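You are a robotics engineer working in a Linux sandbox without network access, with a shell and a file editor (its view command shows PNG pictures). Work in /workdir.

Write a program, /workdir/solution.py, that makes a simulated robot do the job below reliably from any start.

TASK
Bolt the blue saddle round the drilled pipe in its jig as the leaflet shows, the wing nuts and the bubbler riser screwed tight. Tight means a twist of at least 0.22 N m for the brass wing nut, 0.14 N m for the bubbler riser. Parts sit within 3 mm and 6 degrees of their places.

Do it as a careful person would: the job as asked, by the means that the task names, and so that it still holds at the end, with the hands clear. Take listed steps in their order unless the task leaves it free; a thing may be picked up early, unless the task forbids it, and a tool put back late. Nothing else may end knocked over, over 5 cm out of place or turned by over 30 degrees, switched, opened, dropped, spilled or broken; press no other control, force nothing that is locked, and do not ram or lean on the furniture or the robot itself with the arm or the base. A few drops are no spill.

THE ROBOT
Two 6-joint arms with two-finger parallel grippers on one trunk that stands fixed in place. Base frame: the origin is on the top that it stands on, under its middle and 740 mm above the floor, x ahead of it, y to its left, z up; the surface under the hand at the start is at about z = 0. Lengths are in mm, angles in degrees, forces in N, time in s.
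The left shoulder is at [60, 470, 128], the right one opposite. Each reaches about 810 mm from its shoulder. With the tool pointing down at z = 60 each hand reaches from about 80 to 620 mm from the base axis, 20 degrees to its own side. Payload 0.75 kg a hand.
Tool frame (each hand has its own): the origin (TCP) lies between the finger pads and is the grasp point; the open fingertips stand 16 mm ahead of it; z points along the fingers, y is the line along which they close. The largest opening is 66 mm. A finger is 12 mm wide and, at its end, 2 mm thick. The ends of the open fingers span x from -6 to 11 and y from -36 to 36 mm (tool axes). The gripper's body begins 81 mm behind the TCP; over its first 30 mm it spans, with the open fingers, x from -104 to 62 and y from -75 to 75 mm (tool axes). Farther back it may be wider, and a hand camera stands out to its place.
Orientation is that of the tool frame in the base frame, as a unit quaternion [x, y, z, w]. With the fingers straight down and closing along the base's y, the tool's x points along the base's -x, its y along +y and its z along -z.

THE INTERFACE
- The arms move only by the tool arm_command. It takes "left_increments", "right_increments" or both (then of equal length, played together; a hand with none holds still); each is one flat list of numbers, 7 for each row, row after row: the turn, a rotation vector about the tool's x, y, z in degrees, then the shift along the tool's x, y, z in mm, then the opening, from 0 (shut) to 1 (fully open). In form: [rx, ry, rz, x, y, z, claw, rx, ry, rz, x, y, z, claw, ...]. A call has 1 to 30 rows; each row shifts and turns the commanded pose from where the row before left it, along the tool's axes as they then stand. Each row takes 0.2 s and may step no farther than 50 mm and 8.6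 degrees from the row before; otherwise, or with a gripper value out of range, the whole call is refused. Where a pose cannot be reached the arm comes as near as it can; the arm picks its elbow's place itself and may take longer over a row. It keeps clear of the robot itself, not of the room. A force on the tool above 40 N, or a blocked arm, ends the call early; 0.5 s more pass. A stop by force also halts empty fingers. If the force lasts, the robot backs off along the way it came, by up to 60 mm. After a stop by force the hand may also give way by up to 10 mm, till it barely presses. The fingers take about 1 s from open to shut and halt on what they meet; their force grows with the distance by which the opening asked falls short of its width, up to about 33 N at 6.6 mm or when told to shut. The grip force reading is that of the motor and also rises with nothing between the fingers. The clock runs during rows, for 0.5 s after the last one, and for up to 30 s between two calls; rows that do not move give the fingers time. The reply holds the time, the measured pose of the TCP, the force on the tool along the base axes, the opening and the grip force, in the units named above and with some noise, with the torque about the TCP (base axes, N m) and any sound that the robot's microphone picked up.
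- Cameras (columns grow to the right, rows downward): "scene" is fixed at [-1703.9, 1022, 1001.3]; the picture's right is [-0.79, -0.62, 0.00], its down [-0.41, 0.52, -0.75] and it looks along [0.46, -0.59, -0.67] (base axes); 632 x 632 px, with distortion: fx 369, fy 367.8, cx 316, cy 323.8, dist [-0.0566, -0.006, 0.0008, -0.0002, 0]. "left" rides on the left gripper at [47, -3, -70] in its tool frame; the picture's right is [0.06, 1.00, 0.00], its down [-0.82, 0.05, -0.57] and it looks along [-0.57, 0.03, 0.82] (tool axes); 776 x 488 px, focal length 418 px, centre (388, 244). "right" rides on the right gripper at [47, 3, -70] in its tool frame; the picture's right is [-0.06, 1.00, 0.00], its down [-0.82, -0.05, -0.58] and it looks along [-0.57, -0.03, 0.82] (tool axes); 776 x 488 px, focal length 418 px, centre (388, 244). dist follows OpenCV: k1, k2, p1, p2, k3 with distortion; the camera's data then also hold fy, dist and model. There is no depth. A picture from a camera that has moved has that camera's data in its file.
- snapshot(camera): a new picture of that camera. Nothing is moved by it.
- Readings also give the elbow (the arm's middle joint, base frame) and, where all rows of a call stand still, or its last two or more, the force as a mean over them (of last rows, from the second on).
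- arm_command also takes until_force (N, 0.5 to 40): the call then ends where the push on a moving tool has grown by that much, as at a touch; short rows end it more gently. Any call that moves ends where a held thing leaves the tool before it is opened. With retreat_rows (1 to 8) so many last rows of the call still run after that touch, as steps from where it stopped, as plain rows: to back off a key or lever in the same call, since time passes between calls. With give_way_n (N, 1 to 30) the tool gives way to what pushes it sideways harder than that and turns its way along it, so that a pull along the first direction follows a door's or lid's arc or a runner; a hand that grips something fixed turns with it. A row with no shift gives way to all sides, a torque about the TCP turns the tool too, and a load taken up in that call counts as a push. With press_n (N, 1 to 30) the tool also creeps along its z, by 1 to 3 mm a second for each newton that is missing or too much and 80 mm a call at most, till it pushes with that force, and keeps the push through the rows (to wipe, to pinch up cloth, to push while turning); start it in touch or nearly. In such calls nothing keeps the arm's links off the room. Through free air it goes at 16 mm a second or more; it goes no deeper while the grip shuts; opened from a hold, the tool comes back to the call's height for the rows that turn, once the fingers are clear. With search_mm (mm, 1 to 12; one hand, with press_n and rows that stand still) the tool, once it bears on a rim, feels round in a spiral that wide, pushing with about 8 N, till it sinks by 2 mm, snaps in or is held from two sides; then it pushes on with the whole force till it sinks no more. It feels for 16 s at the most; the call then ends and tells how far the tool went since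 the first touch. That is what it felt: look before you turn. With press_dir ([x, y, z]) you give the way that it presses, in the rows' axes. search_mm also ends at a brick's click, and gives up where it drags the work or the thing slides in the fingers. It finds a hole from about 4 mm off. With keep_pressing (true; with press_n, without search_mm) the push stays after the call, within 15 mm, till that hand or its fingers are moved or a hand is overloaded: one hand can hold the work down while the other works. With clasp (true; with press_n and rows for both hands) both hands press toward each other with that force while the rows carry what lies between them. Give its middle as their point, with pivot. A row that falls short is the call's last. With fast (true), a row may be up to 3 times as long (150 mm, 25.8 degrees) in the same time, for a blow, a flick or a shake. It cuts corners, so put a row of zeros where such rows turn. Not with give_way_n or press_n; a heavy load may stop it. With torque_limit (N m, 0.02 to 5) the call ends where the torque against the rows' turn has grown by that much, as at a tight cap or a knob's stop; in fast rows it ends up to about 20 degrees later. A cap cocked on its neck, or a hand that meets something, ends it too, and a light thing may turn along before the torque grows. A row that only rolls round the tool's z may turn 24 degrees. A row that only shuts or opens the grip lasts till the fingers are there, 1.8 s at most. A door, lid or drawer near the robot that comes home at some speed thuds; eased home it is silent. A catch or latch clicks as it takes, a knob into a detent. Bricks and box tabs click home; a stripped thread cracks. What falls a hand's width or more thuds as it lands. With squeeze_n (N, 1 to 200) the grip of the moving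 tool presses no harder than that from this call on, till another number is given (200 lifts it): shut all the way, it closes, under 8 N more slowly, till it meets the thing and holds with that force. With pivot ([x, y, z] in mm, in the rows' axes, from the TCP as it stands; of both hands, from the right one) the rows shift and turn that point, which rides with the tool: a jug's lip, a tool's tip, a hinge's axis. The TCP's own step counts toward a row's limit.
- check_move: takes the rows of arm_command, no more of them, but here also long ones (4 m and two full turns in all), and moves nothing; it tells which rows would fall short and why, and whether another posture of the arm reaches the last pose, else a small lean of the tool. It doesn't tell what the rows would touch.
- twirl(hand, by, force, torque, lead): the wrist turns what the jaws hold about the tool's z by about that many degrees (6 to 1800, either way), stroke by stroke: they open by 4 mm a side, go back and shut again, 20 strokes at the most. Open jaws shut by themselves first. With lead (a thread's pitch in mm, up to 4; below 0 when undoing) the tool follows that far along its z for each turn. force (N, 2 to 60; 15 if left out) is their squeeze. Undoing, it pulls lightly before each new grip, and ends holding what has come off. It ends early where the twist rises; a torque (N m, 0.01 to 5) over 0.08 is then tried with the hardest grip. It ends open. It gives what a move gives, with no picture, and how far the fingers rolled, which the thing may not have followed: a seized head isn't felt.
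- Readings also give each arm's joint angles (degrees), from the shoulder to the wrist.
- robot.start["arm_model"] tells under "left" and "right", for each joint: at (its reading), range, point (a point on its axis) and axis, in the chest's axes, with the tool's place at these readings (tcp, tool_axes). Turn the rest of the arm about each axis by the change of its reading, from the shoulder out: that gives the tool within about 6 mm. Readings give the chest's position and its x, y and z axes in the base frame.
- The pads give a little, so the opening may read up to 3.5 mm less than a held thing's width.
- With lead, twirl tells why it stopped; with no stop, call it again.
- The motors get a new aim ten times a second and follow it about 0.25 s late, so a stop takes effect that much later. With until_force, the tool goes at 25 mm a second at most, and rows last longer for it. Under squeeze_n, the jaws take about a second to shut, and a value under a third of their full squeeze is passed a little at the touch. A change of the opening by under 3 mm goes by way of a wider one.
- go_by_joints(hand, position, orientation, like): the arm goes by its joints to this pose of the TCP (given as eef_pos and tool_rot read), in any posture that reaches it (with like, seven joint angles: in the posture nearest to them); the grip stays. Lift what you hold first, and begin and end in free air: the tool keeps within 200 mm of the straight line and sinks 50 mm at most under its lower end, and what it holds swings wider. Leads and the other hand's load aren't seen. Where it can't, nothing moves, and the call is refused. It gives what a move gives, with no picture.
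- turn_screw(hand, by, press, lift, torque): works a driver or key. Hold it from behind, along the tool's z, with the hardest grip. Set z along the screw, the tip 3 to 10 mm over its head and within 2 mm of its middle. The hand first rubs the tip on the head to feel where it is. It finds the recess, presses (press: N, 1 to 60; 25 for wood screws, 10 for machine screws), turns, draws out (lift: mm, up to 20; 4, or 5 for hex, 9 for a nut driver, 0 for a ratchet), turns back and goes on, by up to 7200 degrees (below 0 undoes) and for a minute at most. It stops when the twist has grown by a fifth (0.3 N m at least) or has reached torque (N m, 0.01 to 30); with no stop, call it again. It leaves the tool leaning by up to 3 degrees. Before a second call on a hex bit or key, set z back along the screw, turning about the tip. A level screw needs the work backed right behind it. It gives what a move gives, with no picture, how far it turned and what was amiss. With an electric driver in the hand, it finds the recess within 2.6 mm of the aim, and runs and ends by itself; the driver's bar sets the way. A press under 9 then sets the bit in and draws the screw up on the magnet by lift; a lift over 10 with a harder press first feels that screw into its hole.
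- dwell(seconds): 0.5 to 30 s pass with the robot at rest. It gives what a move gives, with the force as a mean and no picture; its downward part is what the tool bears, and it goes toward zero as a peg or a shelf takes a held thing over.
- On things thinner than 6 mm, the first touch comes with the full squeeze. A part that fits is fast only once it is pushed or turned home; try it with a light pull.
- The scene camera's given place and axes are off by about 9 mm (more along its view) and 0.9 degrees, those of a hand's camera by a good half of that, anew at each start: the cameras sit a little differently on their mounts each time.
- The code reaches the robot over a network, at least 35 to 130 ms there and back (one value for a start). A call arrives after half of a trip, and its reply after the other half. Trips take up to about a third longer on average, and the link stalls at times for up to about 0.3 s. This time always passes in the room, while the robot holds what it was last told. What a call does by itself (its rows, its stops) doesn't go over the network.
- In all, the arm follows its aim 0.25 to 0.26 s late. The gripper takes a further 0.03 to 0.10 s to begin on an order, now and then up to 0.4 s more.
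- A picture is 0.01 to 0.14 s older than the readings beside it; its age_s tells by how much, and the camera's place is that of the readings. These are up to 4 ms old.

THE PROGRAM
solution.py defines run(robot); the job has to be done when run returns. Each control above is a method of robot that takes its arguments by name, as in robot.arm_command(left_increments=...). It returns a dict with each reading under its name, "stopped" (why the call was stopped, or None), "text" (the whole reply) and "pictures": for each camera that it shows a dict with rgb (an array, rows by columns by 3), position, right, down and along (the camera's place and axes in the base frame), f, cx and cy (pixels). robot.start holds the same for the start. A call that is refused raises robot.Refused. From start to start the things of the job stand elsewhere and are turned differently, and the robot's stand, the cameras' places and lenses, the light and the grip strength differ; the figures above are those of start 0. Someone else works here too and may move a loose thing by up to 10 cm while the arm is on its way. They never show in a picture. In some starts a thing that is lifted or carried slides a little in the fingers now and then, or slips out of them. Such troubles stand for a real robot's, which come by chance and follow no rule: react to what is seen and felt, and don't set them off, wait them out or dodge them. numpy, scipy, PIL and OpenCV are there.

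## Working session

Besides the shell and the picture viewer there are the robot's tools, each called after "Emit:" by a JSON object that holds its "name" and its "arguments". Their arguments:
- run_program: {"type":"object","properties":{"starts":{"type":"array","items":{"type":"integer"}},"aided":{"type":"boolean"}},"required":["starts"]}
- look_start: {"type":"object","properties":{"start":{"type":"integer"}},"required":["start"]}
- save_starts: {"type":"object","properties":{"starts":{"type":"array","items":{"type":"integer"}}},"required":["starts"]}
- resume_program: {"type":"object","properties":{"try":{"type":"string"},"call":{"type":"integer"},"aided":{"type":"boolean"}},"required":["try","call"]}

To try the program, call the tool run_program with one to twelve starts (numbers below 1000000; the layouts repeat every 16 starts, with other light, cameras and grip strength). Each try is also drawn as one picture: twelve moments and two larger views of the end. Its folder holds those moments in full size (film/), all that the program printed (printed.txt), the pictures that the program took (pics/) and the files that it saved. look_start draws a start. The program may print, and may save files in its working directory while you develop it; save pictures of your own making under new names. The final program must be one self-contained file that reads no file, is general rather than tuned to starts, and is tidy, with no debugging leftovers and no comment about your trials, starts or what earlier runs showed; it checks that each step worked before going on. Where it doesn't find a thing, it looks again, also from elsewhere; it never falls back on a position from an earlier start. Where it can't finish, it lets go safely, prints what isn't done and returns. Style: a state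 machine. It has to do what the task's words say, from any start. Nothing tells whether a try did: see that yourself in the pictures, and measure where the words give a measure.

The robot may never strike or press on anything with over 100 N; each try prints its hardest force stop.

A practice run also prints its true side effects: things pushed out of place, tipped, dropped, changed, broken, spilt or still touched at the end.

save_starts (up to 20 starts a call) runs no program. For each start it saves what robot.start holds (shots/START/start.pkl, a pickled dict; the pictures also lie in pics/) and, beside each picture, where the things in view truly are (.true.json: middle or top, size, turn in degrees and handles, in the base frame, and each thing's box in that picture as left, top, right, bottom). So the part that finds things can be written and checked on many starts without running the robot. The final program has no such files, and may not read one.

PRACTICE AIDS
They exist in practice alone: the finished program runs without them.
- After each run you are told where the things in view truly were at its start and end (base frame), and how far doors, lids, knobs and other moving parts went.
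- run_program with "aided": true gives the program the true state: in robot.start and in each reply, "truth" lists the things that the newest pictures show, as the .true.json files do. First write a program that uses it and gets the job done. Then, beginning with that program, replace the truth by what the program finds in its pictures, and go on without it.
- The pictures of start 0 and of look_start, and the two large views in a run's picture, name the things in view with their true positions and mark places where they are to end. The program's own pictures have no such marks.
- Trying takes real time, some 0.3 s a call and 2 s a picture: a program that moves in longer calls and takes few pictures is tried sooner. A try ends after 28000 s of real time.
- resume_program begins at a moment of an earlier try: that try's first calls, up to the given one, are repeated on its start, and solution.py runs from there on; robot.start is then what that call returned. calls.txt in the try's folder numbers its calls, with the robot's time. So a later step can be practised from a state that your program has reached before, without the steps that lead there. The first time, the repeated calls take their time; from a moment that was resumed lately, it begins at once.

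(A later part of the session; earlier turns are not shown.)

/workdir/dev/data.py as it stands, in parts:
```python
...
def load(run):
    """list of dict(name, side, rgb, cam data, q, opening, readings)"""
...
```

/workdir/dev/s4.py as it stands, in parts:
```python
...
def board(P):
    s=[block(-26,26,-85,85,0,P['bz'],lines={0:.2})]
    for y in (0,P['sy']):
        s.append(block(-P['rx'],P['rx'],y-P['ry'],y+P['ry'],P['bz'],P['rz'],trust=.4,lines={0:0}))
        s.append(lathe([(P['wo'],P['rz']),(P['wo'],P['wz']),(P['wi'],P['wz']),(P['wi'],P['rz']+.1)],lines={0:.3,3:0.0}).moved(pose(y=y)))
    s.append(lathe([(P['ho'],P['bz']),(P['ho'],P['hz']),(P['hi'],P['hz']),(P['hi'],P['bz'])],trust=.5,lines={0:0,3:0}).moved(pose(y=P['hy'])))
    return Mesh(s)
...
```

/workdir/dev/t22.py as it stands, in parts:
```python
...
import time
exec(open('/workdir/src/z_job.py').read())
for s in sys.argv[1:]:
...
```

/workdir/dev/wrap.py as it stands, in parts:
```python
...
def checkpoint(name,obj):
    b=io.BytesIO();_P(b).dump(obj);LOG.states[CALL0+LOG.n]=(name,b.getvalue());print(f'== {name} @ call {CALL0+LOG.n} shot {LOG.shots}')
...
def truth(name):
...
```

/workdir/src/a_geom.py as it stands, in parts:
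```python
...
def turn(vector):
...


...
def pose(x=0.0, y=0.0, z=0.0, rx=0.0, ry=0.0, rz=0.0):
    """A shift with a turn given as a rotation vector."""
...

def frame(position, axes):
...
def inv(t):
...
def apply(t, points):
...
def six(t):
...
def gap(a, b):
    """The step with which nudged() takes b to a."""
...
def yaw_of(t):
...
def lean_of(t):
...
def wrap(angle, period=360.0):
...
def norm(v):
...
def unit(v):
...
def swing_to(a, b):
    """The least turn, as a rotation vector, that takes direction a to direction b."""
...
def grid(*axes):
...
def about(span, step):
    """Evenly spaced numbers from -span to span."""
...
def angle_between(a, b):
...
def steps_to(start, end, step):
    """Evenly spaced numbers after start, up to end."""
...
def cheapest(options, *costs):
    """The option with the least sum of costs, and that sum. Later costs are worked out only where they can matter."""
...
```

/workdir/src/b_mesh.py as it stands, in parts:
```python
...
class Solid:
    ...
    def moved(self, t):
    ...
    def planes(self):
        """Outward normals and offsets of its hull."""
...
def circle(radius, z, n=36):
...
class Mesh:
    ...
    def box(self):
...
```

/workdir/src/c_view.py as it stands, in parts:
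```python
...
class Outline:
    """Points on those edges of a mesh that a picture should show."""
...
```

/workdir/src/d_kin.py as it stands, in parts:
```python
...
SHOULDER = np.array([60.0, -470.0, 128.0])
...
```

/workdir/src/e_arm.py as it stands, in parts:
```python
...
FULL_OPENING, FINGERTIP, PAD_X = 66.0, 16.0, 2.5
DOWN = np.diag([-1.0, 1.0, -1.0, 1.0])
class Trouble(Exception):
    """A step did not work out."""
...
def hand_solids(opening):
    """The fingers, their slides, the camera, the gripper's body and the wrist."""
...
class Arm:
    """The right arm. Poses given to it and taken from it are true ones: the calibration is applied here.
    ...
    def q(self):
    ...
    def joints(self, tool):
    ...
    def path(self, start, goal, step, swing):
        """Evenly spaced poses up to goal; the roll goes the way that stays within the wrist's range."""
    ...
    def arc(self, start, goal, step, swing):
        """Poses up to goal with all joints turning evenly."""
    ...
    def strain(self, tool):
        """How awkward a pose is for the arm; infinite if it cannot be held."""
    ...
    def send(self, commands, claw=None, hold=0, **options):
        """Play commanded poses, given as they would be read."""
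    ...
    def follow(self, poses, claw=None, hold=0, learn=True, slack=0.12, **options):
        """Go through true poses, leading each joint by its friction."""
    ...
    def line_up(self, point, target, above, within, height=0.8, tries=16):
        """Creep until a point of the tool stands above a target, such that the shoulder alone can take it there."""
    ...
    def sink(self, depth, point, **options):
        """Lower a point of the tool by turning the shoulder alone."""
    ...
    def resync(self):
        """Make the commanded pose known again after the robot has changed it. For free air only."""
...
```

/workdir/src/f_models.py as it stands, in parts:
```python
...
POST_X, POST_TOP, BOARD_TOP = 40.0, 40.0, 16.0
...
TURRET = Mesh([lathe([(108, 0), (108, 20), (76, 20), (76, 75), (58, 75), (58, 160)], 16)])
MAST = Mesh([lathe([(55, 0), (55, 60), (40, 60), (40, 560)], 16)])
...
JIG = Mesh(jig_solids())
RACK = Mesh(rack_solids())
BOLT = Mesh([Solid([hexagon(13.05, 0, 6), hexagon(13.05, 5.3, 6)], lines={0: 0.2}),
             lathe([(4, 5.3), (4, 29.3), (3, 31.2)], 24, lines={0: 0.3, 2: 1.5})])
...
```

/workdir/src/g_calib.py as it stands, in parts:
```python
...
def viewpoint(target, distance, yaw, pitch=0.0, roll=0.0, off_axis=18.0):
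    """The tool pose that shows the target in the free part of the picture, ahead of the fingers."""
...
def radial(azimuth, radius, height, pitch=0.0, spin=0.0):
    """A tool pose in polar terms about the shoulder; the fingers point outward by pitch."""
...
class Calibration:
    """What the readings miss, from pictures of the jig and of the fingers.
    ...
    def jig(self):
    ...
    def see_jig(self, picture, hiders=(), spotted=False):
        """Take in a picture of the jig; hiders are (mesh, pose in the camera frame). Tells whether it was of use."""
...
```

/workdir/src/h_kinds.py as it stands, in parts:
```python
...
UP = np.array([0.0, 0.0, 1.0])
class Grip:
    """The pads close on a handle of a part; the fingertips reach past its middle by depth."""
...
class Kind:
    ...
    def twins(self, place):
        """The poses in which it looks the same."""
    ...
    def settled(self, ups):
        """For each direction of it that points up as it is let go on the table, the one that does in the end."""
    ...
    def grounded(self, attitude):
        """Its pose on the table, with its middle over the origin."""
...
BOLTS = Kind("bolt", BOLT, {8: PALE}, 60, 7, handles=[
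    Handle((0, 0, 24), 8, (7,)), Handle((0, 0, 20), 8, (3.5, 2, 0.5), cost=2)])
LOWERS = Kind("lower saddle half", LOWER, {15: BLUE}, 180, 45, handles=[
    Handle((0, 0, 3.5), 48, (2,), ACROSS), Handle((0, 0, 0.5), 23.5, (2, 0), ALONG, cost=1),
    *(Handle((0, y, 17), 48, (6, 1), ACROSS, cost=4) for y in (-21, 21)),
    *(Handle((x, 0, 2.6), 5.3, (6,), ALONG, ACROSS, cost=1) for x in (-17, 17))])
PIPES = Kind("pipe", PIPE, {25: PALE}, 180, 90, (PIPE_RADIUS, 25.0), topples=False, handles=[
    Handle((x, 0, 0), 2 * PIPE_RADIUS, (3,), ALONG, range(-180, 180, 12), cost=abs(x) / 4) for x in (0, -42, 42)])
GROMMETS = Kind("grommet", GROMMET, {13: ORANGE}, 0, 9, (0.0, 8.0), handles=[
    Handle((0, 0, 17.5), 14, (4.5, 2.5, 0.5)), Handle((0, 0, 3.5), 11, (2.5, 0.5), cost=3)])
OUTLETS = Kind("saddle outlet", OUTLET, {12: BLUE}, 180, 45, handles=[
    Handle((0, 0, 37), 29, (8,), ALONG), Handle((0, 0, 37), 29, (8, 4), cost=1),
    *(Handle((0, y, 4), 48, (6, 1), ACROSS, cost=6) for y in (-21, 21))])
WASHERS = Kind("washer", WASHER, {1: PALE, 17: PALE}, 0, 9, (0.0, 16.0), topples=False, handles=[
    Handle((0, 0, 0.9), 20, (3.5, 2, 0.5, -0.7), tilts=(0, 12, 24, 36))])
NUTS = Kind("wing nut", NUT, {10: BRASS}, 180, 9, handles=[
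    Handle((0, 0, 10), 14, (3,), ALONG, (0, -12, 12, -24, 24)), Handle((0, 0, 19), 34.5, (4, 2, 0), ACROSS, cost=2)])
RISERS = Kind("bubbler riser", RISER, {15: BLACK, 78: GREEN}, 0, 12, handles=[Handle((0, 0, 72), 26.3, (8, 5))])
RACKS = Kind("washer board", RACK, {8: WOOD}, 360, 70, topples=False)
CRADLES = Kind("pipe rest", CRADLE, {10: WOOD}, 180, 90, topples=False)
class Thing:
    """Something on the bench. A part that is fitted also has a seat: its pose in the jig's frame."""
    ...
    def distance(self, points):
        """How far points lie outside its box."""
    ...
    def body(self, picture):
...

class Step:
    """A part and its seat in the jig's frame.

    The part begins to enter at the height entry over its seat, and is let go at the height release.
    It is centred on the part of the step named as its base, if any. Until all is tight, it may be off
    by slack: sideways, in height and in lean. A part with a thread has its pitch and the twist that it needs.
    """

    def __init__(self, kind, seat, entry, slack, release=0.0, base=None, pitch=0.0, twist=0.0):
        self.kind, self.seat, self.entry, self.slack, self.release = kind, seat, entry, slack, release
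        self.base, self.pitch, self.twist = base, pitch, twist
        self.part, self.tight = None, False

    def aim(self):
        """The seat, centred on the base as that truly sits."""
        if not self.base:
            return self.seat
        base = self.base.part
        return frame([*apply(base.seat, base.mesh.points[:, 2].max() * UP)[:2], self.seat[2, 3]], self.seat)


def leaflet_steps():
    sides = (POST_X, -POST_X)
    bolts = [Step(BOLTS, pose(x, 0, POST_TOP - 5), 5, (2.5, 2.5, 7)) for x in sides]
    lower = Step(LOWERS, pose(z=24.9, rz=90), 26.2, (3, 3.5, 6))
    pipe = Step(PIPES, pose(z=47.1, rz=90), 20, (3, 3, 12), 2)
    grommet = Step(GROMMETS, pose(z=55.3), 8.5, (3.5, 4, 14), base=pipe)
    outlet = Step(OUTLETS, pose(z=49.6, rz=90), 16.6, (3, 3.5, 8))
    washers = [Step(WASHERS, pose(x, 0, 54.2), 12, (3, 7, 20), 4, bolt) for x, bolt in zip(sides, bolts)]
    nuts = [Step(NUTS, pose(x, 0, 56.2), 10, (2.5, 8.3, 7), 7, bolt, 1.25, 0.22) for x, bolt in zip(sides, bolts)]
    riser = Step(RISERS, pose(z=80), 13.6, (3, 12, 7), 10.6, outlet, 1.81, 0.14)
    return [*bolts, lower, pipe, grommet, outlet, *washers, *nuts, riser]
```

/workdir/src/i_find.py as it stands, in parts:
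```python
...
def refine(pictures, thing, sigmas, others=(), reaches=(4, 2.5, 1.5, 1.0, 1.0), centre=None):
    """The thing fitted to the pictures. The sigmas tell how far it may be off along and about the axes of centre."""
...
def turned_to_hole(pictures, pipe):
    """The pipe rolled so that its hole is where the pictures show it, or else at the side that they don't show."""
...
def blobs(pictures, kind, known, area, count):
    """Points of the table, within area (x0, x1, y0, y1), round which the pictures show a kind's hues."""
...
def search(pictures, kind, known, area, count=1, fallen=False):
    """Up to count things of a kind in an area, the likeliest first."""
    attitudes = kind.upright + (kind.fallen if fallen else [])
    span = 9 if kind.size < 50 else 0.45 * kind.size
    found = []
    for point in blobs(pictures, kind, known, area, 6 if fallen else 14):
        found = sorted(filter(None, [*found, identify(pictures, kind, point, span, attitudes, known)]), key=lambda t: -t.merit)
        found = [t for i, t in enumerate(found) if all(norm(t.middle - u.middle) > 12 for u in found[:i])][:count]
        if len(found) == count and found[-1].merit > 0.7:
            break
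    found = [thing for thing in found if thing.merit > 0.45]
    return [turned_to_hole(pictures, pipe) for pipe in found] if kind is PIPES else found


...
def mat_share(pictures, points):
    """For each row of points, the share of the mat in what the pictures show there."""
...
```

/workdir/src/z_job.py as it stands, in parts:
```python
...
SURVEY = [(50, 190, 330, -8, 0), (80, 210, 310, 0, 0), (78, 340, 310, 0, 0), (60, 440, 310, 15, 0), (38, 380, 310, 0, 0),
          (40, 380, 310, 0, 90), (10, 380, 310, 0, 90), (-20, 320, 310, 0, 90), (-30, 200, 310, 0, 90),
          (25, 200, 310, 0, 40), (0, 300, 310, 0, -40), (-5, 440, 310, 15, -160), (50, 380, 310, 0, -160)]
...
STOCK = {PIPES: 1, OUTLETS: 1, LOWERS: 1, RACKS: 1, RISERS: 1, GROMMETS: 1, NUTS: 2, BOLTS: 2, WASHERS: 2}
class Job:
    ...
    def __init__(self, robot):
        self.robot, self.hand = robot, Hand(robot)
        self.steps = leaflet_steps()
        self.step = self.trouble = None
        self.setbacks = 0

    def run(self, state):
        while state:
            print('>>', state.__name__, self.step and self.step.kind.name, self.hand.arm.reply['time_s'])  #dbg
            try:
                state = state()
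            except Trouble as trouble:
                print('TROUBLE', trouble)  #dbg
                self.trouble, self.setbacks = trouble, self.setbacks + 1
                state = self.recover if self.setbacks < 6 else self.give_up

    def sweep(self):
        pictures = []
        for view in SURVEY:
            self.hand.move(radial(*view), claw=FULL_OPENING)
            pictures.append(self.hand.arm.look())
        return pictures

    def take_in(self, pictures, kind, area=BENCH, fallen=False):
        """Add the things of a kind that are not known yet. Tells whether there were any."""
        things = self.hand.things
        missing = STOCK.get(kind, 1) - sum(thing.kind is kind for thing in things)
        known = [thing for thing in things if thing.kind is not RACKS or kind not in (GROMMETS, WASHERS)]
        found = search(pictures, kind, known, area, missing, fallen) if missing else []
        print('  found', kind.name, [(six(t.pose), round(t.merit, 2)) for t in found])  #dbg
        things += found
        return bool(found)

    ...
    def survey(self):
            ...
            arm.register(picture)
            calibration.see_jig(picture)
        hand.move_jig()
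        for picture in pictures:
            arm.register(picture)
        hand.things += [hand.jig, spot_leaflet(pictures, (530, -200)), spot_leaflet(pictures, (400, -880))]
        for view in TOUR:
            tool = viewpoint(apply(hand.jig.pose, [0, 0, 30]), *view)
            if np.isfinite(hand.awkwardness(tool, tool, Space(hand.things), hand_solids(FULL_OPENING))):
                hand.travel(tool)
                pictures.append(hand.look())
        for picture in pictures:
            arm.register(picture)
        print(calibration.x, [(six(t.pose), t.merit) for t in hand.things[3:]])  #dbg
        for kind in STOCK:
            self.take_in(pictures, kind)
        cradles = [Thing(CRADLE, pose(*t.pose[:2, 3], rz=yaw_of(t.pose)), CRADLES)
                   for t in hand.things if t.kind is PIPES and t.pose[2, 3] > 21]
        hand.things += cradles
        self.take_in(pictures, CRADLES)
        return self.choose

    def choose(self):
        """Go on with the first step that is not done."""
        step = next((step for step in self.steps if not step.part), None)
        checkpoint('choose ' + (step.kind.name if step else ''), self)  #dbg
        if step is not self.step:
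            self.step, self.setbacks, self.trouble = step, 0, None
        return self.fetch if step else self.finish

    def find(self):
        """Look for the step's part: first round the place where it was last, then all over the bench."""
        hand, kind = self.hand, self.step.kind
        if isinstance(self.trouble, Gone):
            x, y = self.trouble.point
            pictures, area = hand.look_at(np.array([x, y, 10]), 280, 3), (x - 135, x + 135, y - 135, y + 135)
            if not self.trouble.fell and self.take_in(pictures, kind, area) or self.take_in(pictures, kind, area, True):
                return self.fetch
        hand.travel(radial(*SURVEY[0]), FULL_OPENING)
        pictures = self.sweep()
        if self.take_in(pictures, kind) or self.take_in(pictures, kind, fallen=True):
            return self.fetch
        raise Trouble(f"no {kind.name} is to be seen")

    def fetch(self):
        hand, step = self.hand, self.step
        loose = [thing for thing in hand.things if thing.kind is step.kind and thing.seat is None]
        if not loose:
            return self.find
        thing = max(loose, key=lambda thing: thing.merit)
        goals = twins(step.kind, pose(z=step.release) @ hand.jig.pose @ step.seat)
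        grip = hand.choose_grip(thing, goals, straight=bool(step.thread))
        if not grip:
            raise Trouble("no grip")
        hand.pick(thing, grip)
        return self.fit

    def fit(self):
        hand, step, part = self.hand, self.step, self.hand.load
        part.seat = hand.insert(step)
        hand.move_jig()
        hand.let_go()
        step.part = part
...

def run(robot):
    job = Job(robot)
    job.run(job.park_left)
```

```bash
cd /workdir && python3 - <<'E'
def sub(f,a,b):
    s=open(f).read();assert a in s,(f,a);open(f,'w').write(s.replace(a,b,1))
f='src/h_kinds.py'
s=open(f).read();a=s.index('class Step:')
s=s[:a]+'''class Step:
    """A part and its seat in the jig's frame.

    The part begins to enter at the height entry over its seat, and is let go at the height release. Once it is in,
    it has some play along and about its axes. It is centred on the part of the step named as its base, if any.
    A part with a thread has its pitch and the twist that makes it tight.
    """

    def __init__(self, kind, seat, entry, release, play, base=None, pitch=0.0, twist=0.0):
        self.kind, self.seat, self.entry, self.release, self.play = kind, seat, entry, release, np.array(play)
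        self.base, self.pitch, self.twist = base, pitch, twist
        self.part, self.tight = None, False

    @property
    def height(self):
        return self.part.seat[2, 3] - self.seat[2, 3]

    def aim(self):
        """The seat, centred on the base as that truly sits."""
        if not self.base:
            return self.seat
        base = self.base.part
        return frame([*apply(base.seat, base.mesh.points[:, 2].max() * UP)[:2], self.seat[2, 3]], self.seat)

    def sits_well(self):
        seat = self.part.seat
        return (norm(seat[:2, 3] - self.aim()[:2, 3]) < 3.5 and self.height < self.release + (1.8 if self.pitch else 3)
                and lean_of(seat) < 4 + 2 * self.play[3])


def leaflet_steps():
    sides = (POST_X, -POST_X)
    bolts = [Step(BOLTS, pose(x, 0, POST_TOP - 5), 5, 0, (0.7, 0.7, 0.3, 1.5, 1.5, 10)) for x in sides]
    lower = Step(LOWERS, pose(z=25.5, rz=90), 25.6, 0, (1, 1, 1, 1.5, 1.5, 1.5))
    pipe = Step(PIPES, pose(z=47.6, rz=90), 20, 1.5, (1, 0.5, 0.7, 4, 0.5, 0.5))
    grommet = Step(GROMMETS, pose(z=55.8), 8.5, 0, (1, 1, 1, 5, 5, 1), pipe)
    outlet = Step(OUTLETS, pose(z=50, rz=90), 16.2, 0, (1, 1, 1, 3, 1, 1))
    washers = [Step(WASHERS, pose(x, 0, 54.4), 11.8, 4, (0.7, 0.7, 2, 5, 5, 1), bolt) for x, bolt in zip(sides, bolts)]
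    nuts = [Step(NUTS, pose(x, 0, 56.2), 10, 7, (0.7, 0.7, 1.5, 1.5, 1.5, 12), bolt, 1.25, 0.22)
            for x, bolt in zip(sides, bolts)]
    riser = Step(RISERS, pose(z=80), 14, 10, (1, 1, 1.5, 1.5, 1.5, 1), outlet, 1.81, 0.14)
    return [*bolts, lower, pipe, grommet, outlet, *washers, *nuts, riser]
'''
open(f,'w').write(s)
f='src/i_find.py'
sub(f,'''    attitudes = kind.upright + (kind.fallen if fallen else [])
    span = 9 if kind.size < 50 else 0.45 * kind.size
    found = []
    for point in blobs(pictures, kind, known, area, 6 if fallen else 14):
        found =''','''    boards = [thing for thing in known if thing.mesh in BOARDS and (fallen or thing.mesh is RACK and kind.size < 20)]
    span = 9 if kind.size < 50 else 0.45 * kind.size
    found = []
    for point in blobs(pictures, kind, [thing for thing in known if thing not in boards], area, 6 if fallen else 14):
        attitudes = kind.upright
        if fallen:
            floor = max([BOARDS[board.mesh] for board in boards if board.distance([*point, 1]) < 0], default=0)
            attitudes = attitudes + [pose(z=floor) @ attitude for attitude in kind.fallen + (attitudes if floor else [])]
        found =''')
sub('src/f_models.py','BOLT = Mesh','BOARDS = {JIG: BOARD_TOP, RACK: 8.0}\nBOLT = Mesh')
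open(f,'a').write('''

def free_spot(pictures, things):
    """A patch of bare mat, in easy reach, on which a part can be set down."""
    spots = np.array([radial(azimuth, radius, 0)[:3, 3] for azimuth, radius in grid(range(-25, 90, 4), range(240, 480, 20))])
    room = np.min([thing.distance(spots + 4 * UP) for thing in things], 0)
    bare = mat_share(pictures, spots[:, None] + np.concatenate([circle(radius, 0, 12) for radius in (20, 45, 70)]))
    return spots[(np.minimum(room, 130) + 200 * bare - np.abs(norm(spots[:, :2] - SHOULDER[:2]) - 350) / 5).argmax()]
''')
E
cat > src/j_room.py <<'E'
# ---------------------------------------------------------------- keeping clear of things

CRUISE, HOVER, TOUCH = 100.0, 50.0, 1.5


class Space:
    """The room that some things and the table leave free. The table may be touched."""

    def __init__(self, things):
        self.points = np.concatenate([apply(thing.pose, thing.mesh.cloud) for thing in things]).astype(np.float32).T.copy()

    def gaps(self, tool, solids):
        """For each solid that rides with the tool, its distance from the nearest thing or the table, 20 at most."""
        view, out = inv(tool).astype(np.float32), []
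        points = view[:3, :3] @ self.points + view[:3, 3:]
        points = points[:, (np.abs(points[:2]) < 150).all(0)]
        for solid in solids:
            corners = solid.rings.reshape(-1, 3)
            near = points[:, ((points > corners.min(0)[:, None] - 20) & (points < corners.max(0)[:, None] + 20)).all(0)]
            out.append(min((solid.planes[:, :3] @ near + solid.planes[:, 3:]).max(0).min(initial=20),
                           apply(tool, corners)[:, 2].min() + TOUCH))
        return np.array(out)

    def crowding(self, tool, opening):
        """A cost that grows as the hand nears things. The blades of the fingers may come closest."""
        gaps = self.gaps(tool, hand_solids(opening))
        blades, rest = gaps[:2].min(), gaps[2:].min()
        if blades < 0.3 or rest < 5:
            return np.inf
        return (max(4 - blades, 0) / 2) ** 2 + (max(18 - rest, 0) / 6) ** 2


def raised(arm, tool, height):
    """The pose lifted by height, and drawn in as far as the arm's reach then demands."""
    inward = unit(SHOULDER[:2] - tool[:2, 3])
    for drawn in np.arange(0, 200, 10) if height > 0 else ():
        lifted = pose(*drawn * inward, height) @ tool
        if arm.strain(lifted) < 4:
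            return lifted
    return tool


def route(arm, space, goal, solids):
    """The lowest way to a pose that passes well clear of all things."""
    start = arm.tool
    corners = np.concatenate([solid.rings.reshape(-1, 3) for solid in solids])
    floor = CRUISE if norm(goal[:2, 3] - start[:2, 3]) > 60 else 0
    best = (-np.inf, None)
    for level in np.arange(floor, 290, 20):
        ends = [raised(arm, t, level - apply(t, corners)[:, 2].min()) for t in (start, goal)]
        across = arm.arc(*ends, 42, 7.5)
        least = min(space.gaps(t, solids).min() for t in [ends[0], *across])
        if least > best[0]:
            best = least, arm.path(start, ends[0], 30, 7.5) + across + across[-1:] + arm.path(ends[1], goal, 25, 7.5)
        if least > 18:
            break
    if best[0] < 3:
        raise Trouble("there is no free way")
    return best[1]


def helix(arm, axis, hold, wrists, heights):
    """Tool poses that keep a held part on an upright axis, for some angles of the wrist and heights of the part."""
    zero = arm.joints(axis @ inv(hold))[5]
    return [axis @ pose(z=z, rz=zero - wrist) @ inv(hold) for wrist, z in np.broadcast(wrists, heights)]


# ---------------------------------------------------------------- choosing grips

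def awkwardness(arm, tool, back):
    """How badly a pose suits the arm, and the pose from which it is approached."""
    lean = lean_of(tool @ DOWN)
    return arm.strain(tool) + 0.5 * arm.strain(back) + (lean / 22) ** 2 if lean < 65 else np.inf


def choose_grip(arm, space, thing, grips, leaving):
    """The grip, if any, that best suits the place where a thing is and the cost of leaving it elsewhere."""
    itself = Space([thing])

    def reach(grip):
        tool = thing.pose @ grip.tool
        return grip.cost + awkwardness(arm, tool, tool @ pose(z=-HOVER))

    def room(grip):
        tool = thing.pose @ grip.tool
        if itself.gaps(tool, hand_solids(grip.width + 3)).min() < 0.2:
            return np.inf
        return space.crowding(tool, grip.opening) + space.crowding(tool @ pose(z=-HOVER), FULL_OPENING)

    def key(grip):
        yaw, tilt, roll = grip.angles
        return grip.handle, grip.pad[2], yaw % (thing.kind.period or 15), tilt, roll

    alike = {key(grip): grip for grip in grips}
    leave = cache(lambda k: leaving(alike[k]))
    grip, cost = cheapest(grips, reach, room, lambda grip: leave(key(grip)))
    print('  grip', thing.kind.name, round(cost, 1), grip and (grip.point, grip.pad, grip.angles))  #dbg
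    return grip


def choose_goal(arm, space, goals, grip, hold, penalty=lambda goal: 0):
    """Of some poses for a held part, the one at which the hand best lets go, and its cost."""
    return cheapest(goals, penalty, lambda goal: awkwardness(arm, goal @ inv(hold), pose(z=HOVER) @ goal @ inv(hold)),
                    lambda goal: space.crowding(pose(z=0.5) @ goal @ inv(hold), grip.width + 6))


def choose_rest(arm, space, kind, spot, grip, hold):
    """The pose at which to let go of a part on the table so that it settles most nearly upright, and its cost."""
    tools = [pose(rx=roll) @ pose(ry=tilt) @ DOWN for roll, tilt in grid(about(48, 12), about(60, 6))]
    ups = np.array([(tool @ hold)[2, :3] for tool in tools])
    rests = kind.settled(ups)
    sure = angle_between(kind.settled(unit(ups + 0.4 * (ups - rests))), rests) < 10
    falls = angle_between(ups, rests)
    costs = angle_between(rests, UP) / 3 + (falls / 12) ** 2 + np.array([lean_of(tool @ DOWN) / 22 for tool in tools]) ** 2
    corners, penalties = np.concatenate([solid.rings.reshape(-1, 3) for solid in hand_solids(grip.width + 6)[2:]]), {}
    goals = []
    for i in sorted(np.flatnonzero(sure), key=lambda i: costs[i]):
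        swing = swing_to(rests[i], ups[i])
        place = kind.grounded(tools[i] @ hold @ pose(0, 0, 0, *unit(swing) * min(falls[i], 4)))
        if apply(place @ inv(hold), corners)[:, 2].min() > 4:
            for yaw in range(0, 360, 45):
                goals.append(pose(*spot, rz=yaw) @ place)
                penalties[id(goals[-1])] = costs[i]
        if len(goals) > 40:
            break
    return choose_goal(arm, space, goals, grip, hold, lambda goal: penalties[id(goal)])
E
cat > src/k_hand.py <<'E'
# ---------------------------------------------------------------- handling things

HOPS = [(0, 0), (0, 0), (0.8, 0), (-0.8, 0), (0, 0.8), (0, -0.8), (1.2, 1.2), (-1.2, -1.2), (1.2, -1.2), (-1.2, 1.2)]
WRIST_END = 160.0


class Gone(Trouble):
    """The part is not where it should be; it was last near a point."""

    def __init__(self, reason, point):
        super().__init__(reason)
        self.point = point


class Hand:
    """The arm with its eye, what it knows of the bench, and what it holds."""

    def __init__(self, robot):
        self.robot, self.arm = robot, Arm(robot)
        self.calibration = Calibration(self.arm)
        self.jig = Thing(JIG, pose(300, -200))
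        self.things = [Thing(TURRET, pose(*SHOULDER[:2])), Thing(MAST, pose())]
        self.load = self.grip = self.hold = None

    def others(self, thing=None):
        return [other for other in self.things if other is not thing and other is not self.load]

    def lose(self, thing, reason):
        self.things.remove(thing)
        return Gone(f"the {thing.kind.name} {reason}", thing.middle)

    # ---- moving and looking

    def confirm(self, went=True):
        """After a move: the arm was not stopped, and the load is still between the fingers."""
        if self.load:
            self.load.pose = self.arm.tool @ self.hold
            if self.arm.opening < 0.5 * self.grip.width - 1.5:
                load, self.load = self.load, None
                raise self.lose(load, "is not in the hand")
        if not went:
            raise Trouble("the arm was stopped")

    def travel(self, goal, claw=None):
        arm = self.arm
        solids = hand_solids(round(max(claw or 0, arm.opening))) + ([self.load.mesh.box.moved(self.hold)] if self.load else [])
        self.confirm(arm.follow(route(arm, Space(self.others()), goal, solids), claw, fast=True))

    def move(self, *goals, **how):
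        self.confirm(self.arm.move(*goals, **how))

    def look(self):
        """A picture; where it shows the jig, it also keeps the calibration fresh."""
        picture = self.arm.look()
        self.confirm()
        if norm(picture.camera[:2, 3] - self.jig.pose[:2, 3]) < 170:
            screens = [t.body(picture) for t in self.things if t.kind and norm(t.middle - self.jig.pose[:3, 3]) < 220]
            self.calibration.see_jig(picture, screens)
            self.move_jig()
        return picture

    def look_at(self, point, distance, count):
        """Pictures of a point from several sides."""
        azimuth = np.degrees(np.arctan2(*(point[:2] - SHOULDER[:2])[::-1]))
        space, pictures = Space(self.others()), []
        for spin in (0, 70, -70, 140, -140, 35, -35):
            tools = [pose(*point, rz=azimuth) @ pose(ry=-pitch) @ viewpoint((0, 0, 0), distance, spin)
                     for pitch in range(-10, 41, 10)]
            tool, cost = cheapest(tools, lambda t: awkwardness(self.arm, t, t), lambda t: space.crowding(t, FULL_OPENING))
            if len(pictures) < count and cost < 15:
                self.travel(tool, FULL_OPENING)
                pictures.append(self.look())
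        return pictures

    def move_jig(self):
        """What is fitted goes with the jig."""
        self.jig.pose = self.calibration.jig
        for thing in self.things:
            if thing.seat is not None:
                thing.pose = self.jig.pose @ thing.seat

    # ---- taking and leaving

    def pick(self, thing, grip):
        """Take a thing up."""
        arm, pictures = self.arm, []
        self.travel(thing.pose @ grip.tool @ pose(z=-HOVER), FULL_OPENING)
        for back, claw in ((16, max(grip.opening, 45)), (2, grip.opening)):
            pictures.append(self.look())
            lean = 1 if lean_of(thing.pose) < 1.5 else 4
            seen = refine(pictures, thing, (3, 3, 1, lean, lean, 8), self.others(thing), (8, 6, 4, 2.5, 1.5, 1, 1))
            print('  pick', back, round(seen.merit, 2), seen.last.round(2), gap(seen.pose, thing.pose))  #dbg
            if seen.merit < 0.4 or seen.last < 0.25:
                raise self.lose(thing, "is not where it was")
            thing.pose = seen.pose
            self.move(thing.pose @ grip.tool @ pose(z=-back), claw=claw, step=15)
        arm.line_up(grip.pad, apply(thing.pose, grip.point), 0, 0.9 if thing.kind.size < 30 else 1.5, 0.8, 8)
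        if Space(self.others(thing)).gaps(pose(z=-2.5) @ arm.tool, hand_solids(grip.width)[:2]).min() < 0.5 < 15 - grip.pad[2] + 1:
            arm.sink(2, grip.pad)
        print('  settled', gap(arm.tool, thing.pose @ grip.tool))  #dbg
        arm.send([], 0, hold=2)
        print('  shut', arm.opening, arm.reply['right_finger_force'], gap(arm.tool, thing.pose @ grip.tool))  #dbg
        hold = inv(arm.tool) @ thing.pose
        self.load, self.grip, self.hold = thing, grip, pose(y=-apply(hold, grip.point)[1]) @ hold
        self.confirm()
        self.move(pose(z=30) @ arm.tool, step=10)
        self.see_load(self.look(), (1.5, 0.3, 0.4, 1.5, 3, 5))

    def see_load(self, picture, sigmas=(0.25, 0.2, 1.5, 1, 3, 3)):
        """Measure how the load sits between the fingers; it may have slid or swung."""
        kind, pad = self.load.kind, pose(*self.grip.pad)

        def fitted(hold, sigmas):
            return refine([picture], Thing(kind.mesh, picture.tool @ hold, kind), sigmas, (), (6, 4, 2.5, 1.5, 1, 1),
                          picture.tool @ pad)

        seen, to_camera = fitted(self.hold, sigmas), inv(self.arm.mount)
        if seen.merit < 0.5:
            shifts = grid(about(9, 0.7), [0], about(9, 0.7)) @ to_camera[:3, :3].T
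            ranking = []
            for angle in about(36, 6):
                swung = to_camera @ pad @ pose(ry=angle) @ inv(pad) @ self.hold
                ranking.append(Outline(picture, kind.mesh, swung, spacing=6).search([swung], shifts, 4))
            ranking.sort(key=lambda entry: -entry[1])
            other = max((fitted(self.arm.mount @ slid, (1.5, 0.3, 1.5, 1.5, 4, 5)) for slid, _ in ranking[:2]), key=lambda t: t.merit)
            print('  slid?', round(seen.merit, 2), round(other.merit, 2), gap(inv(picture.tool) @ other.pose, self.hold))  #dbg
            seen = other if other.merit > seen.merit + 0.08 else seen
        print('  load', round(seen.merit, 2), self.arm.opening, gap(inv(picture.tool) @ seen.pose, self.hold))  #dbg
        if seen.merit > 0.35:
            self.hold, self.load.pose = inv(picture.tool) @ seen.pose, seen.pose

    def let_go(self):
        """Open a little, draw back along the fingers, and open fully."""
        arm = self.arm
        self.load = None
        arm.send([], min(self.grip.width + 7, FULL_OPENING), hold=2)
        self.move(arm.tool @ pose(z=-25), step=8)
        self.move(raised(arm, arm.tool, 25), claw=FULL_OPENING, step=10, hold=1)

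    def set_down(self, spot):
        """Leave the load on a free spot of the table, as nearly upright as the grip allows."""
        def goal():
            place = choose_rest(self.arm, Space(self.others()), self.load.kind, spot, self.grip, self.hold)[0]
            if place is None:
                raise Trouble(f"the {self.load.kind.name} can't be set down as it is held")
            print('  rest', six(place), lean_of(place))  #dbg
            return place

        place, before = goal(), self.hold
        self.travel(pose(z=25) @ place @ inv(self.hold))
        self.see_load(self.look())
        if norm(gap(self.hold, before)) > 5:
            place = goal()
            self.travel(pose(z=25) @ place @ inv(self.hold))
        self.move(pose(z=4) @ place @ inv(self.hold), step=8)
        self.move(pose(z=-TOUCH) @ place @ inv(self.hold), step=2, learn=False)
        self.let_go()

    # ---- fitting a part

    def measure(self, step, pictures, place=None, loosen=1.0):
        """The step's part, fitted to the pictures. The outlet rocks, so it is not trusted to hide what lies on it."""
        part = step.part
        place = part.pose if place is None else place
        screens = [t for t in self.things if t is not part and (t.kind is not OUTLETS or part.kind is BOLTS)]
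        return refine(pictures, Thing(part.mesh, place, part.kind), loosen * step.play, screens,
                      (8, 6, 4, 2.5, 1.5, 1, 1), place @ pose(*part.kind.middle))

    def update(self, step, seen, least):
        """Take over a measurement of a fitted part if it is good enough, and tell whether it was."""
        print('  seated', step.kind.name, round(seen.merit, 2), round(seen.support, 2), gap(seen.pose, step.part.pose), six(inv(self.jig.pose) @ seen.pose), truth(step.kind.name.split()[-1]))  #dbg
        if seen.merit > least:
            step.part.pose, step.part.seat = seen.pose, inv(self.jig.pose) @ seen.pose
        return seen.merit > least

    def inspect(self, step, picture):
        """Measure how the step's part sits; if the picture doesn't show that, look from other sides."""
        if self.update(step, self.measure(step, [picture]), 0.45):
            return
        part = step.part
        pictures = [picture, *self.look_at(part.middle, 170, 2)]
        place = turned_to_hole(pictures, part).pose if part.kind is PIPES else part.pose
        guesses = [pose(z=z) @ place for z in np.linspace(0, step.entry - step.height, 4)]
        if not self.update(step, max((self.measure(step, pictures, g, 3) for g in guesses), key=lambda t: t.merit), 0.3):
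            step.part = None
            raise self.lose(part, "is not in its place")

    def choose_seat(self, step):
        """The seat in the jig's frame, turned as suits the load, and the height at which the fingers must let go."""
        seat, space = self.jig.pose @ step.aim(), Space(self.others())
        if step.pitch:
            return inv(self.jig.pose) @ helix(self.arm, seat, self.hold, -WRIST_END, [0])[0] @ self.hold, step.release
        for release in step.release + np.arange(4):
            goal = choose_goal(self.arm, space, step.kind.twins(pose(z=release) @ seat), self.grip, self.hold)[0]
            if goal is not None:
                return pose(z=-release) @ inv(self.jig.pose) @ goal, release
        raise Trouble(f"the {step.kind.name} can't be fitted as it is held")

    def insert(self, step):
        """Bring the load over its seat and feel it in."""
        arm = self.arm
        seat, release = self.choose_seat(step)

        def over(height):
            return pose(z=height) @ self.jig.pose @ seat @ inv(self.hold)

        def height():
            print('      at', gap(arm.tool @ self.hold, self.jig.pose @ seat), arm.reply['right_wrist_force'])  #dbg
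            return (arm.tool @ self.hold)[2, 3] - seat[2, 3]

        self.travel(over(step.entry + 30))
        picture = self.look()
        self.see_load(picture)
        if step.base:
            self.update(step.base, self.measure(step.base, [picture]), 0.45)
        seat, release = self.choose_seat(step)
        self.travel(over(step.entry + 30)) if norm(gap(over(step.entry + 30), arm.tool)[3:]) > 12 else None
        for hop in HOPS:
            self.move(over(step.entry + 5), step=8)
            self.see_load(self.look())
            print('  hop', hop, 'jig', self.calibration.support)  #dbg
            self.move(over(step.entry + 2.5), step=8)
            point = self.hold[:3, 3]
            arm.line_up(point, apply(self.jig.pose, seat[:3, 3] + [*hop, step.entry]), 2, 0.4)
            self.confirm()
            for depth in (3.5, 6):
                self.confirm(arm.sink(height() - step.entry + depth, point))
                if height() < step.entry - 2.9 and not step.pitch:
                    break
            if step.pitch:
                if height() < step.entry - 0.5 and self.start_thread(step, seat, height()):
                    return
            elif height() < step.entry - 2.9:
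                for level in (*np.arange(step.entry - 9, release + 2, -6), release or -2):
                    self.move(over(level), step=2, learn=False)
                    if height() > level + 5:
                        break
                if height() < release + 2.5:
                    self.see_load(self.look())
                    if height() < release + 3 and lean_of(self.load.pose) < 8 + 2 * step.play[3]:
                        return
        raise Trouble(f"the {step.kind.name} does not go in")

    # ---- threads

    def drive(self, step, axis, hold, height, end, torque, fast=False):
        """Turn a part inward, until the wrist stands at end or the torque is met. Tells whether it went all the way."""
        start = self.arm.q[5]
        wrists = steps_to(start, end, 24 if fast else 8.2)
        poses = helix(self.arm, axis, hold, wrists, height - step.pitch * (wrists - start) / 360)
        went = self.arm.follow(poses, learn=False, torque_limit=torque, fast=fast)
        print('    drive', went, round(height, 1), round(self.arm.q[5], 1), self.arm.reply['right_wrist_torque'], self.arm.reply['right_wrist_force'], gap(self.arm.tool @ hold, axis)[:3], self.arm.opening)  #dbg
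        self.confirm(went or "torque" in str(self.arm.reply["stopped"]))
        return went

    def start_thread(self, step, seat, height):
        """Press the load on and give it its first turn. If the thread doesn't take, turn it back."""
        arm, axis = self.arm, self.jig.pose @ seat
        went = self.drive(step, axis, self.hold, height - 3.5, WRIST_END, 0.15)
        height = (arm.tool @ self.hold)[2, 3] - seat[2, 3]
        if went and height < step.entry - 2.2:
            return True
        wrists = steps_to(arm.q[5], -WRIST_END - 5, 16)
        self.confirm(arm.follow(helix(arm, axis, self.hold, wrists, np.linspace(height, height + 2, len(wrists))),
                                learn=False, fast=True))
        return False

    def twist_home(self, step, axis, hold, height):
        """Turn on by small steps until the wrist bears well over the twist that is asked. Tells whether it did."""
        arm = self.arm
        for wrist in np.arange(arm.q[5] + 4, WRIST_END + 10, 4):
            self.confirm(arm.follow(helix(arm, axis, hold, [wrist], height), hold=2, learn=False))
            print('    twist', round(wrist, 1), round(arm.q[5], 1), arm.reply['right_wrist_torque'], arm.opening, arm.reply['right_finger_force'])  #dbg
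            if arm.reply["right_wrist_torque"][2] > 1.5 * step.twist + 0.1:
                return True
        return False

    def wind_nut(self, step):
        """Push a wing nut round by some half turns, with the fingers as a fork between its wings."""
        arm, nut = self.arm, step.part
        fork, gap_width, play, lift, end = inv(pose(z=14.5) @ DOWN @ pose(-3, 0, -FINGERTIP)), 16, 43, 13, 125

        def over(wrists, heights):
            return helix(arm, self.jig.pose @ step.aim(), fork, wrists, heights)

        def between_wings():
            return wrap(arm.joints(pose(*nut.pose[:3, 3], rz=yaw_of(nut.pose)) @ inv(fork))[5] + 75, 180) - 75

        expected = step.height
        self.travel(over([between_wings()], expected + 24)[0], 34)
        self.inspect(step, self.look())
        height, start = step.height, between_wings()
        if height > max(expected + 2, step.release - 1.5):
            step.part = nut.seat = None
            raise Trouble("the wing nut has not taken its thread")
        self.travel(over([start], height + 24)[0], 34) if norm(gap(over([start], height + 24)[0], arm.tool)) > 15 else None
        self.move(over([start], height + lift)[0], claw=gap_width, hold=1)
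        way_in = []
        for _ in range(int(np.clip(round(2 * height / step.pitch), 2, 5))):
            self.confirm(arm.follow(way_in + over(start, height + np.array([5, 0])), learn=False, fast=True))
            if (arm.tool @ fork)[2, 3] > step.seat[2, 3] + height + 5:
                raise Trouble("the fingers did not get between the wings")
            axis = self.jig.pose @ step.aim()
            step.tight = (not self.drive(step, axis, fork, height, end, step.twist, fast=height > 2)
                          and self.twist_home(step, axis, fork, height - 0.5))
            wrist = arm.q[5]
            height -= step.pitch * (wrist - play - start) / 360
            nut.seat = inv(self.jig.pose) @ over([wrist - play], height)[0] @ fork
            self.move_jig()
            way_out = over(wrist - np.array([20, 30, 35, 35]), height + np.array([0, 7, lift, lift]))
            if wrist < end - 5 or step.tight:
                arm.follow(way_out[:1], gap_width + 3, learn=False)
                break
            start = wrist - play - 180
            way_in = way_out + over([*steps_to(wrist - 35, start, 24), start], height + lift)
        self.confirm(arm.follow(way_out + [pose(z=12) @ way_out[-1]], learn=False, fast=True))
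        if step.tight:
            arm.resync()

    def wind_riser(self, step):
        """Screw the riser in by its head, gripping it anew for each turn."""
        arm, grip = self.arm, Grip(RISERS.handles[0], RISERS.handles[0].depths[0], 0, 0, 0)
        hold = inv(grip.tool)

        def over(wrists, heights):
            return helix(arm, self.jig.pose @ step.aim(), hold, wrists, heights)

        self.travel(over([-WRIST_END], step.height + HOVER)[0], FULL_OPENING)
        self.inspect(step, self.look())
        height = step.height
        self.move(over([-WRIST_END], height)[0], claw=grip.opening, step=12)
        for _ in range(int(np.clip(round(height / step.pitch) + 2, 2, 4))):
            arm.send([], 0, hold=1)
            axis = self.jig.pose @ step.aim()
            step.tight = (not self.drive(step, axis, hold, height - 1, WRIST_END, step.twist, fast=height > 6)
                          and self.twist_home(step, axis, hold, height - 1.5))
            height -= step.pitch * (arm.q[5] + WRIST_END) / 360
            step.part.seat[2, 3] = step.seat[2, 3] + height
            arm.send([], grip.opening, hold=1)
            if step.tight:
                break
            self.confirm(arm.follow(over(steps_to(arm.q[5], -WRIST_END, 24), height), learn=False, fast=True))
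        self.move_jig()
        self.move(pose(z=HOVER) @ arm.tool, step=12)
        arm.resync()
E
python3 - <<'E'
f='/workdir/src/z_job.py'
s=open(f).read()
s=s.replace("""        self.step = self.trouble = None
        self.setbacks = 0
""","""        self.step = self.trouble = self.last_seen = None
        self.setbacks, self.overview = 0, []
""")
s=s.replace("""                state = self.recover if self.setbacks < 6 else self.give_up
""","""                self.last_seen = trouble.point if isinstance(trouble, Gone) else self.last_seen
                state = self.recover if self.setbacks < 12 else self.give_up
""")
s=s.replace("""        return pictures

    def take_in""","""        self.overview = pictures[:]
        return pictures

    def take_in""")
s=s.replace("""        known = [thing for thing in things if thing.kind is not RACKS or kind not in (GROMMETS, WASHERS)]
        found = search(pictures, kind, known, area, missing, fallen) if missing else []
""","""        found = search(pictures, kind, things, area, missing, fallen) if missing else []
""")
s=s.replace("if np.isfinite(hand.awkwardness(tool, tool, Space(hand.things), hand_solids(FULL_OPENING))):","if np.isfinite(awkwardness(arm, tool, tool) + Space(hand.things).crowding(tool, FULL_OPENING)):")
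s=s.replace("""        self.take_in(pictures, CRADLES)
""","""        self.take_in(pictures, CRADLES)
        for kind in STOCK:
            self.take_in(pictures, kind, fallen=True)
""")
s=s.replace("print('  found', kind.name,","missing and print('  found', kind.name,")
a=s.index('    def choose(self)');b=s.index('def run(robot)')
s=s[:a]+'''    def choose(self):
        """Go on with the first step that is not done. Both wing nuts are started before they are run down in turns."""
        step = next((step for step in self.steps if not step.part), None)
        slack = [other for other in self.steps if other.part and other.twist and not other.tight]
        if slack and not (step and step.kind is slack[0].kind):
            step = max(slack, key=lambda other: other.height)
        checkpoint('choose ' + (step.kind.name if step else ''), self)  #dbg
        if step is not self.step:
            self.step, self.setbacks, self.last_seen = step, 0, None
        return self.finish if not step else self.tighten if step.part else self.fetch

    def find(self):
        """Look for the step's part: first round the place where it was last, then all over the bench."""
        hand, kind = self.hand, self.step.kind
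        if self.last_seen is not None:
            (x, y), self.last_seen = self.last_seen[:2], None
            if self.take_in(hand.look_at(np.array([x, y, 10]), 280, 3), kind, (x - 135, x + 135, y - 135, y + 135), True):
                return self.fetch
        hand.travel(radial(*SURVEY[0]), FULL_OPENING)
        pictures = self.sweep()
        if self.take_in(pictures, kind) or self.take_in(pictures, kind, fallen=True):
            return self.fetch
        raise Trouble(f"no {kind.name} is to be seen")

    def fetch(self):
        """Take up a part for the step; if no grip can bring it straight to its seat, take it to set it down anew."""
        hand, step = self.hand, self.step
        loose = [thing for thing in hand.things if thing.kind is step.kind and thing.seat is None]
        if not loose or self.last_seen is not None:
            return self.find
        seat = hand.jig.pose @ step.seat
        thing = min(loose, key=lambda thing: norm(thing.middle - seat[:3, 3]))
        arm, space, grips = hand.arm, Space(hand.others(thing)), thing.grips()
        if step.pitch:
            grip = choose_grip(arm, space, thing, [grip for grip in grips if grip.straight], lambda grip: 0)
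        else:
            goals = step.kind.twins(pose(z=step.release) @ seat)
            grip = choose_grip(arm, space, thing, grips, lambda grip: choose_goal(arm, space, goals, grip, inv(grip.tool))[1])
        if grip:
            hand.pick(thing, grip)
            return self.fit
        spot = free_spot(self.overview, hand.others(thing))
        grip = choose_grip(arm, space, thing, grips, lambda grip: choose_rest(arm, space, step.kind, spot, grip, inv(grip.tool))[1])
        if not grip:
            raise hand.lose(thing, "can't be gripped where it lies")
        hand.pick(thing, grip)
        return self.set_down

    def set_down(self):
        hand, part = self.hand, self.hand.load
        hand.set_down(free_spot(self.overview, hand.others()))
        hand.things.remove(part)
        self.last_seen, self.setbacks = part.middle, self.setbacks + 1
        return self.find if self.setbacks < 12 else self.give_up

    def fit(self):
        hand, step, part = self.hand, self.step, self.hand.load
        hand.insert(step)
        part.seat = inv(hand.jig.pose) @ part.pose
        part.seat = part.seat if step.pitch else frame(step.aim()[:3, 3], pose(rz=yaw_of(part.seat)))
        step.part = part
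        hand.move_jig()
        hand.let_go()
        return self.check

    def check(self):
        """See that the part sits in its place, and how the parts sit on which later ones are centred."""
        hand, step, part = self.hand, self.step, self.step.part
        picture = hand.look()
        hand.inspect(step, picture)
        if not step.sits_well():
            step.part = part.seat = None
            raise Trouble(f"the {step.kind.name} sits badly")
        for base in {later.base for later in self.steps if later.base and later.base.part and not later.part} - {step}:
            hand.update(base, hand.measure(base, [picture]), 0.45)
        return self.choose

    def tighten(self):
        hand, step = self.hand, self.step
        before = step.height
        (hand.wind_nut if step.kind is NUTS else hand.wind_riser)(step)
        if not step.tight and step.height < -5:
            raise Trouble(f"the {step.kind.name} does not get tight")
        if step.height < before - 0.8:
            for other in self.steps:
                other.tight &= other is step or other.kind is not step.kind
        return self.choose

    def recover(self):
        """Get the hand clear of things again after a trouble. A part that won't go in is set down and gripped anew."""
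        hand, arm = self.hand, self.hand.arm
        if not hand.load:
            arm.send([], min(arm.opening + 6, FULL_OPENING), hold=1)
        arm.move(raised(arm, arm.tool, 50), step=12)
        arm.resync()
        hand.confirm()
        return self.set_down if hand.load else self.check if self.step and self.step.part and not self.step.twist else self.choose

    def give_up(self):
        print("Not done:", ", ".join(step.kind.name for step in self.steps if not step.part), "-", self.trouble)

    def finish(self):
        self.hand.move(raised(self.hand.arm, self.hand.arm.tool, 80))


'''+s[b:]
open(f,'w').write(s)
E
cat dev/t22.py
```

```text
from lib import *
import time
exec(open('/workdir/src/z_job.py').read())
for s in sys.argv[1:]:
    A,C,P,T=offline(f'keep/010_start{s}');A.learned=np.zeros((2,6))
    H=Hand.__new__(Hand);H.arm=A;H.calibration=C;H.jig=Thing(JIG,C.jig);H.load=None
    H.things=[Thing(TURRET,pose(*SHOULDER[:2])),Thing(MAST,pose()),H.jig,spot_leaflet(P[:13],(530,-200)),spot_leaflet(P[:13],(400,-880))]
    J=Job.__new__(Job);J.hand=H;J.steps=leaflet_steps();t=time.time()
    for k in list(STOCK)+[CRADLES]: J.take_in(P[:20],k)
    print('t',time.time()-t)
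    for st in J.steps:
        t=time.time();l=[x for x in H.things if x.kind is st.kind and x.seat is None]
        if l:
            H.choose_grip(l[0],twins(st.kind,pose(z=st.release)@H.jig.pose@st.seat));l[0].seat=st.seat;H.move_jig();print('    t',round(time.time()-t,1))
```

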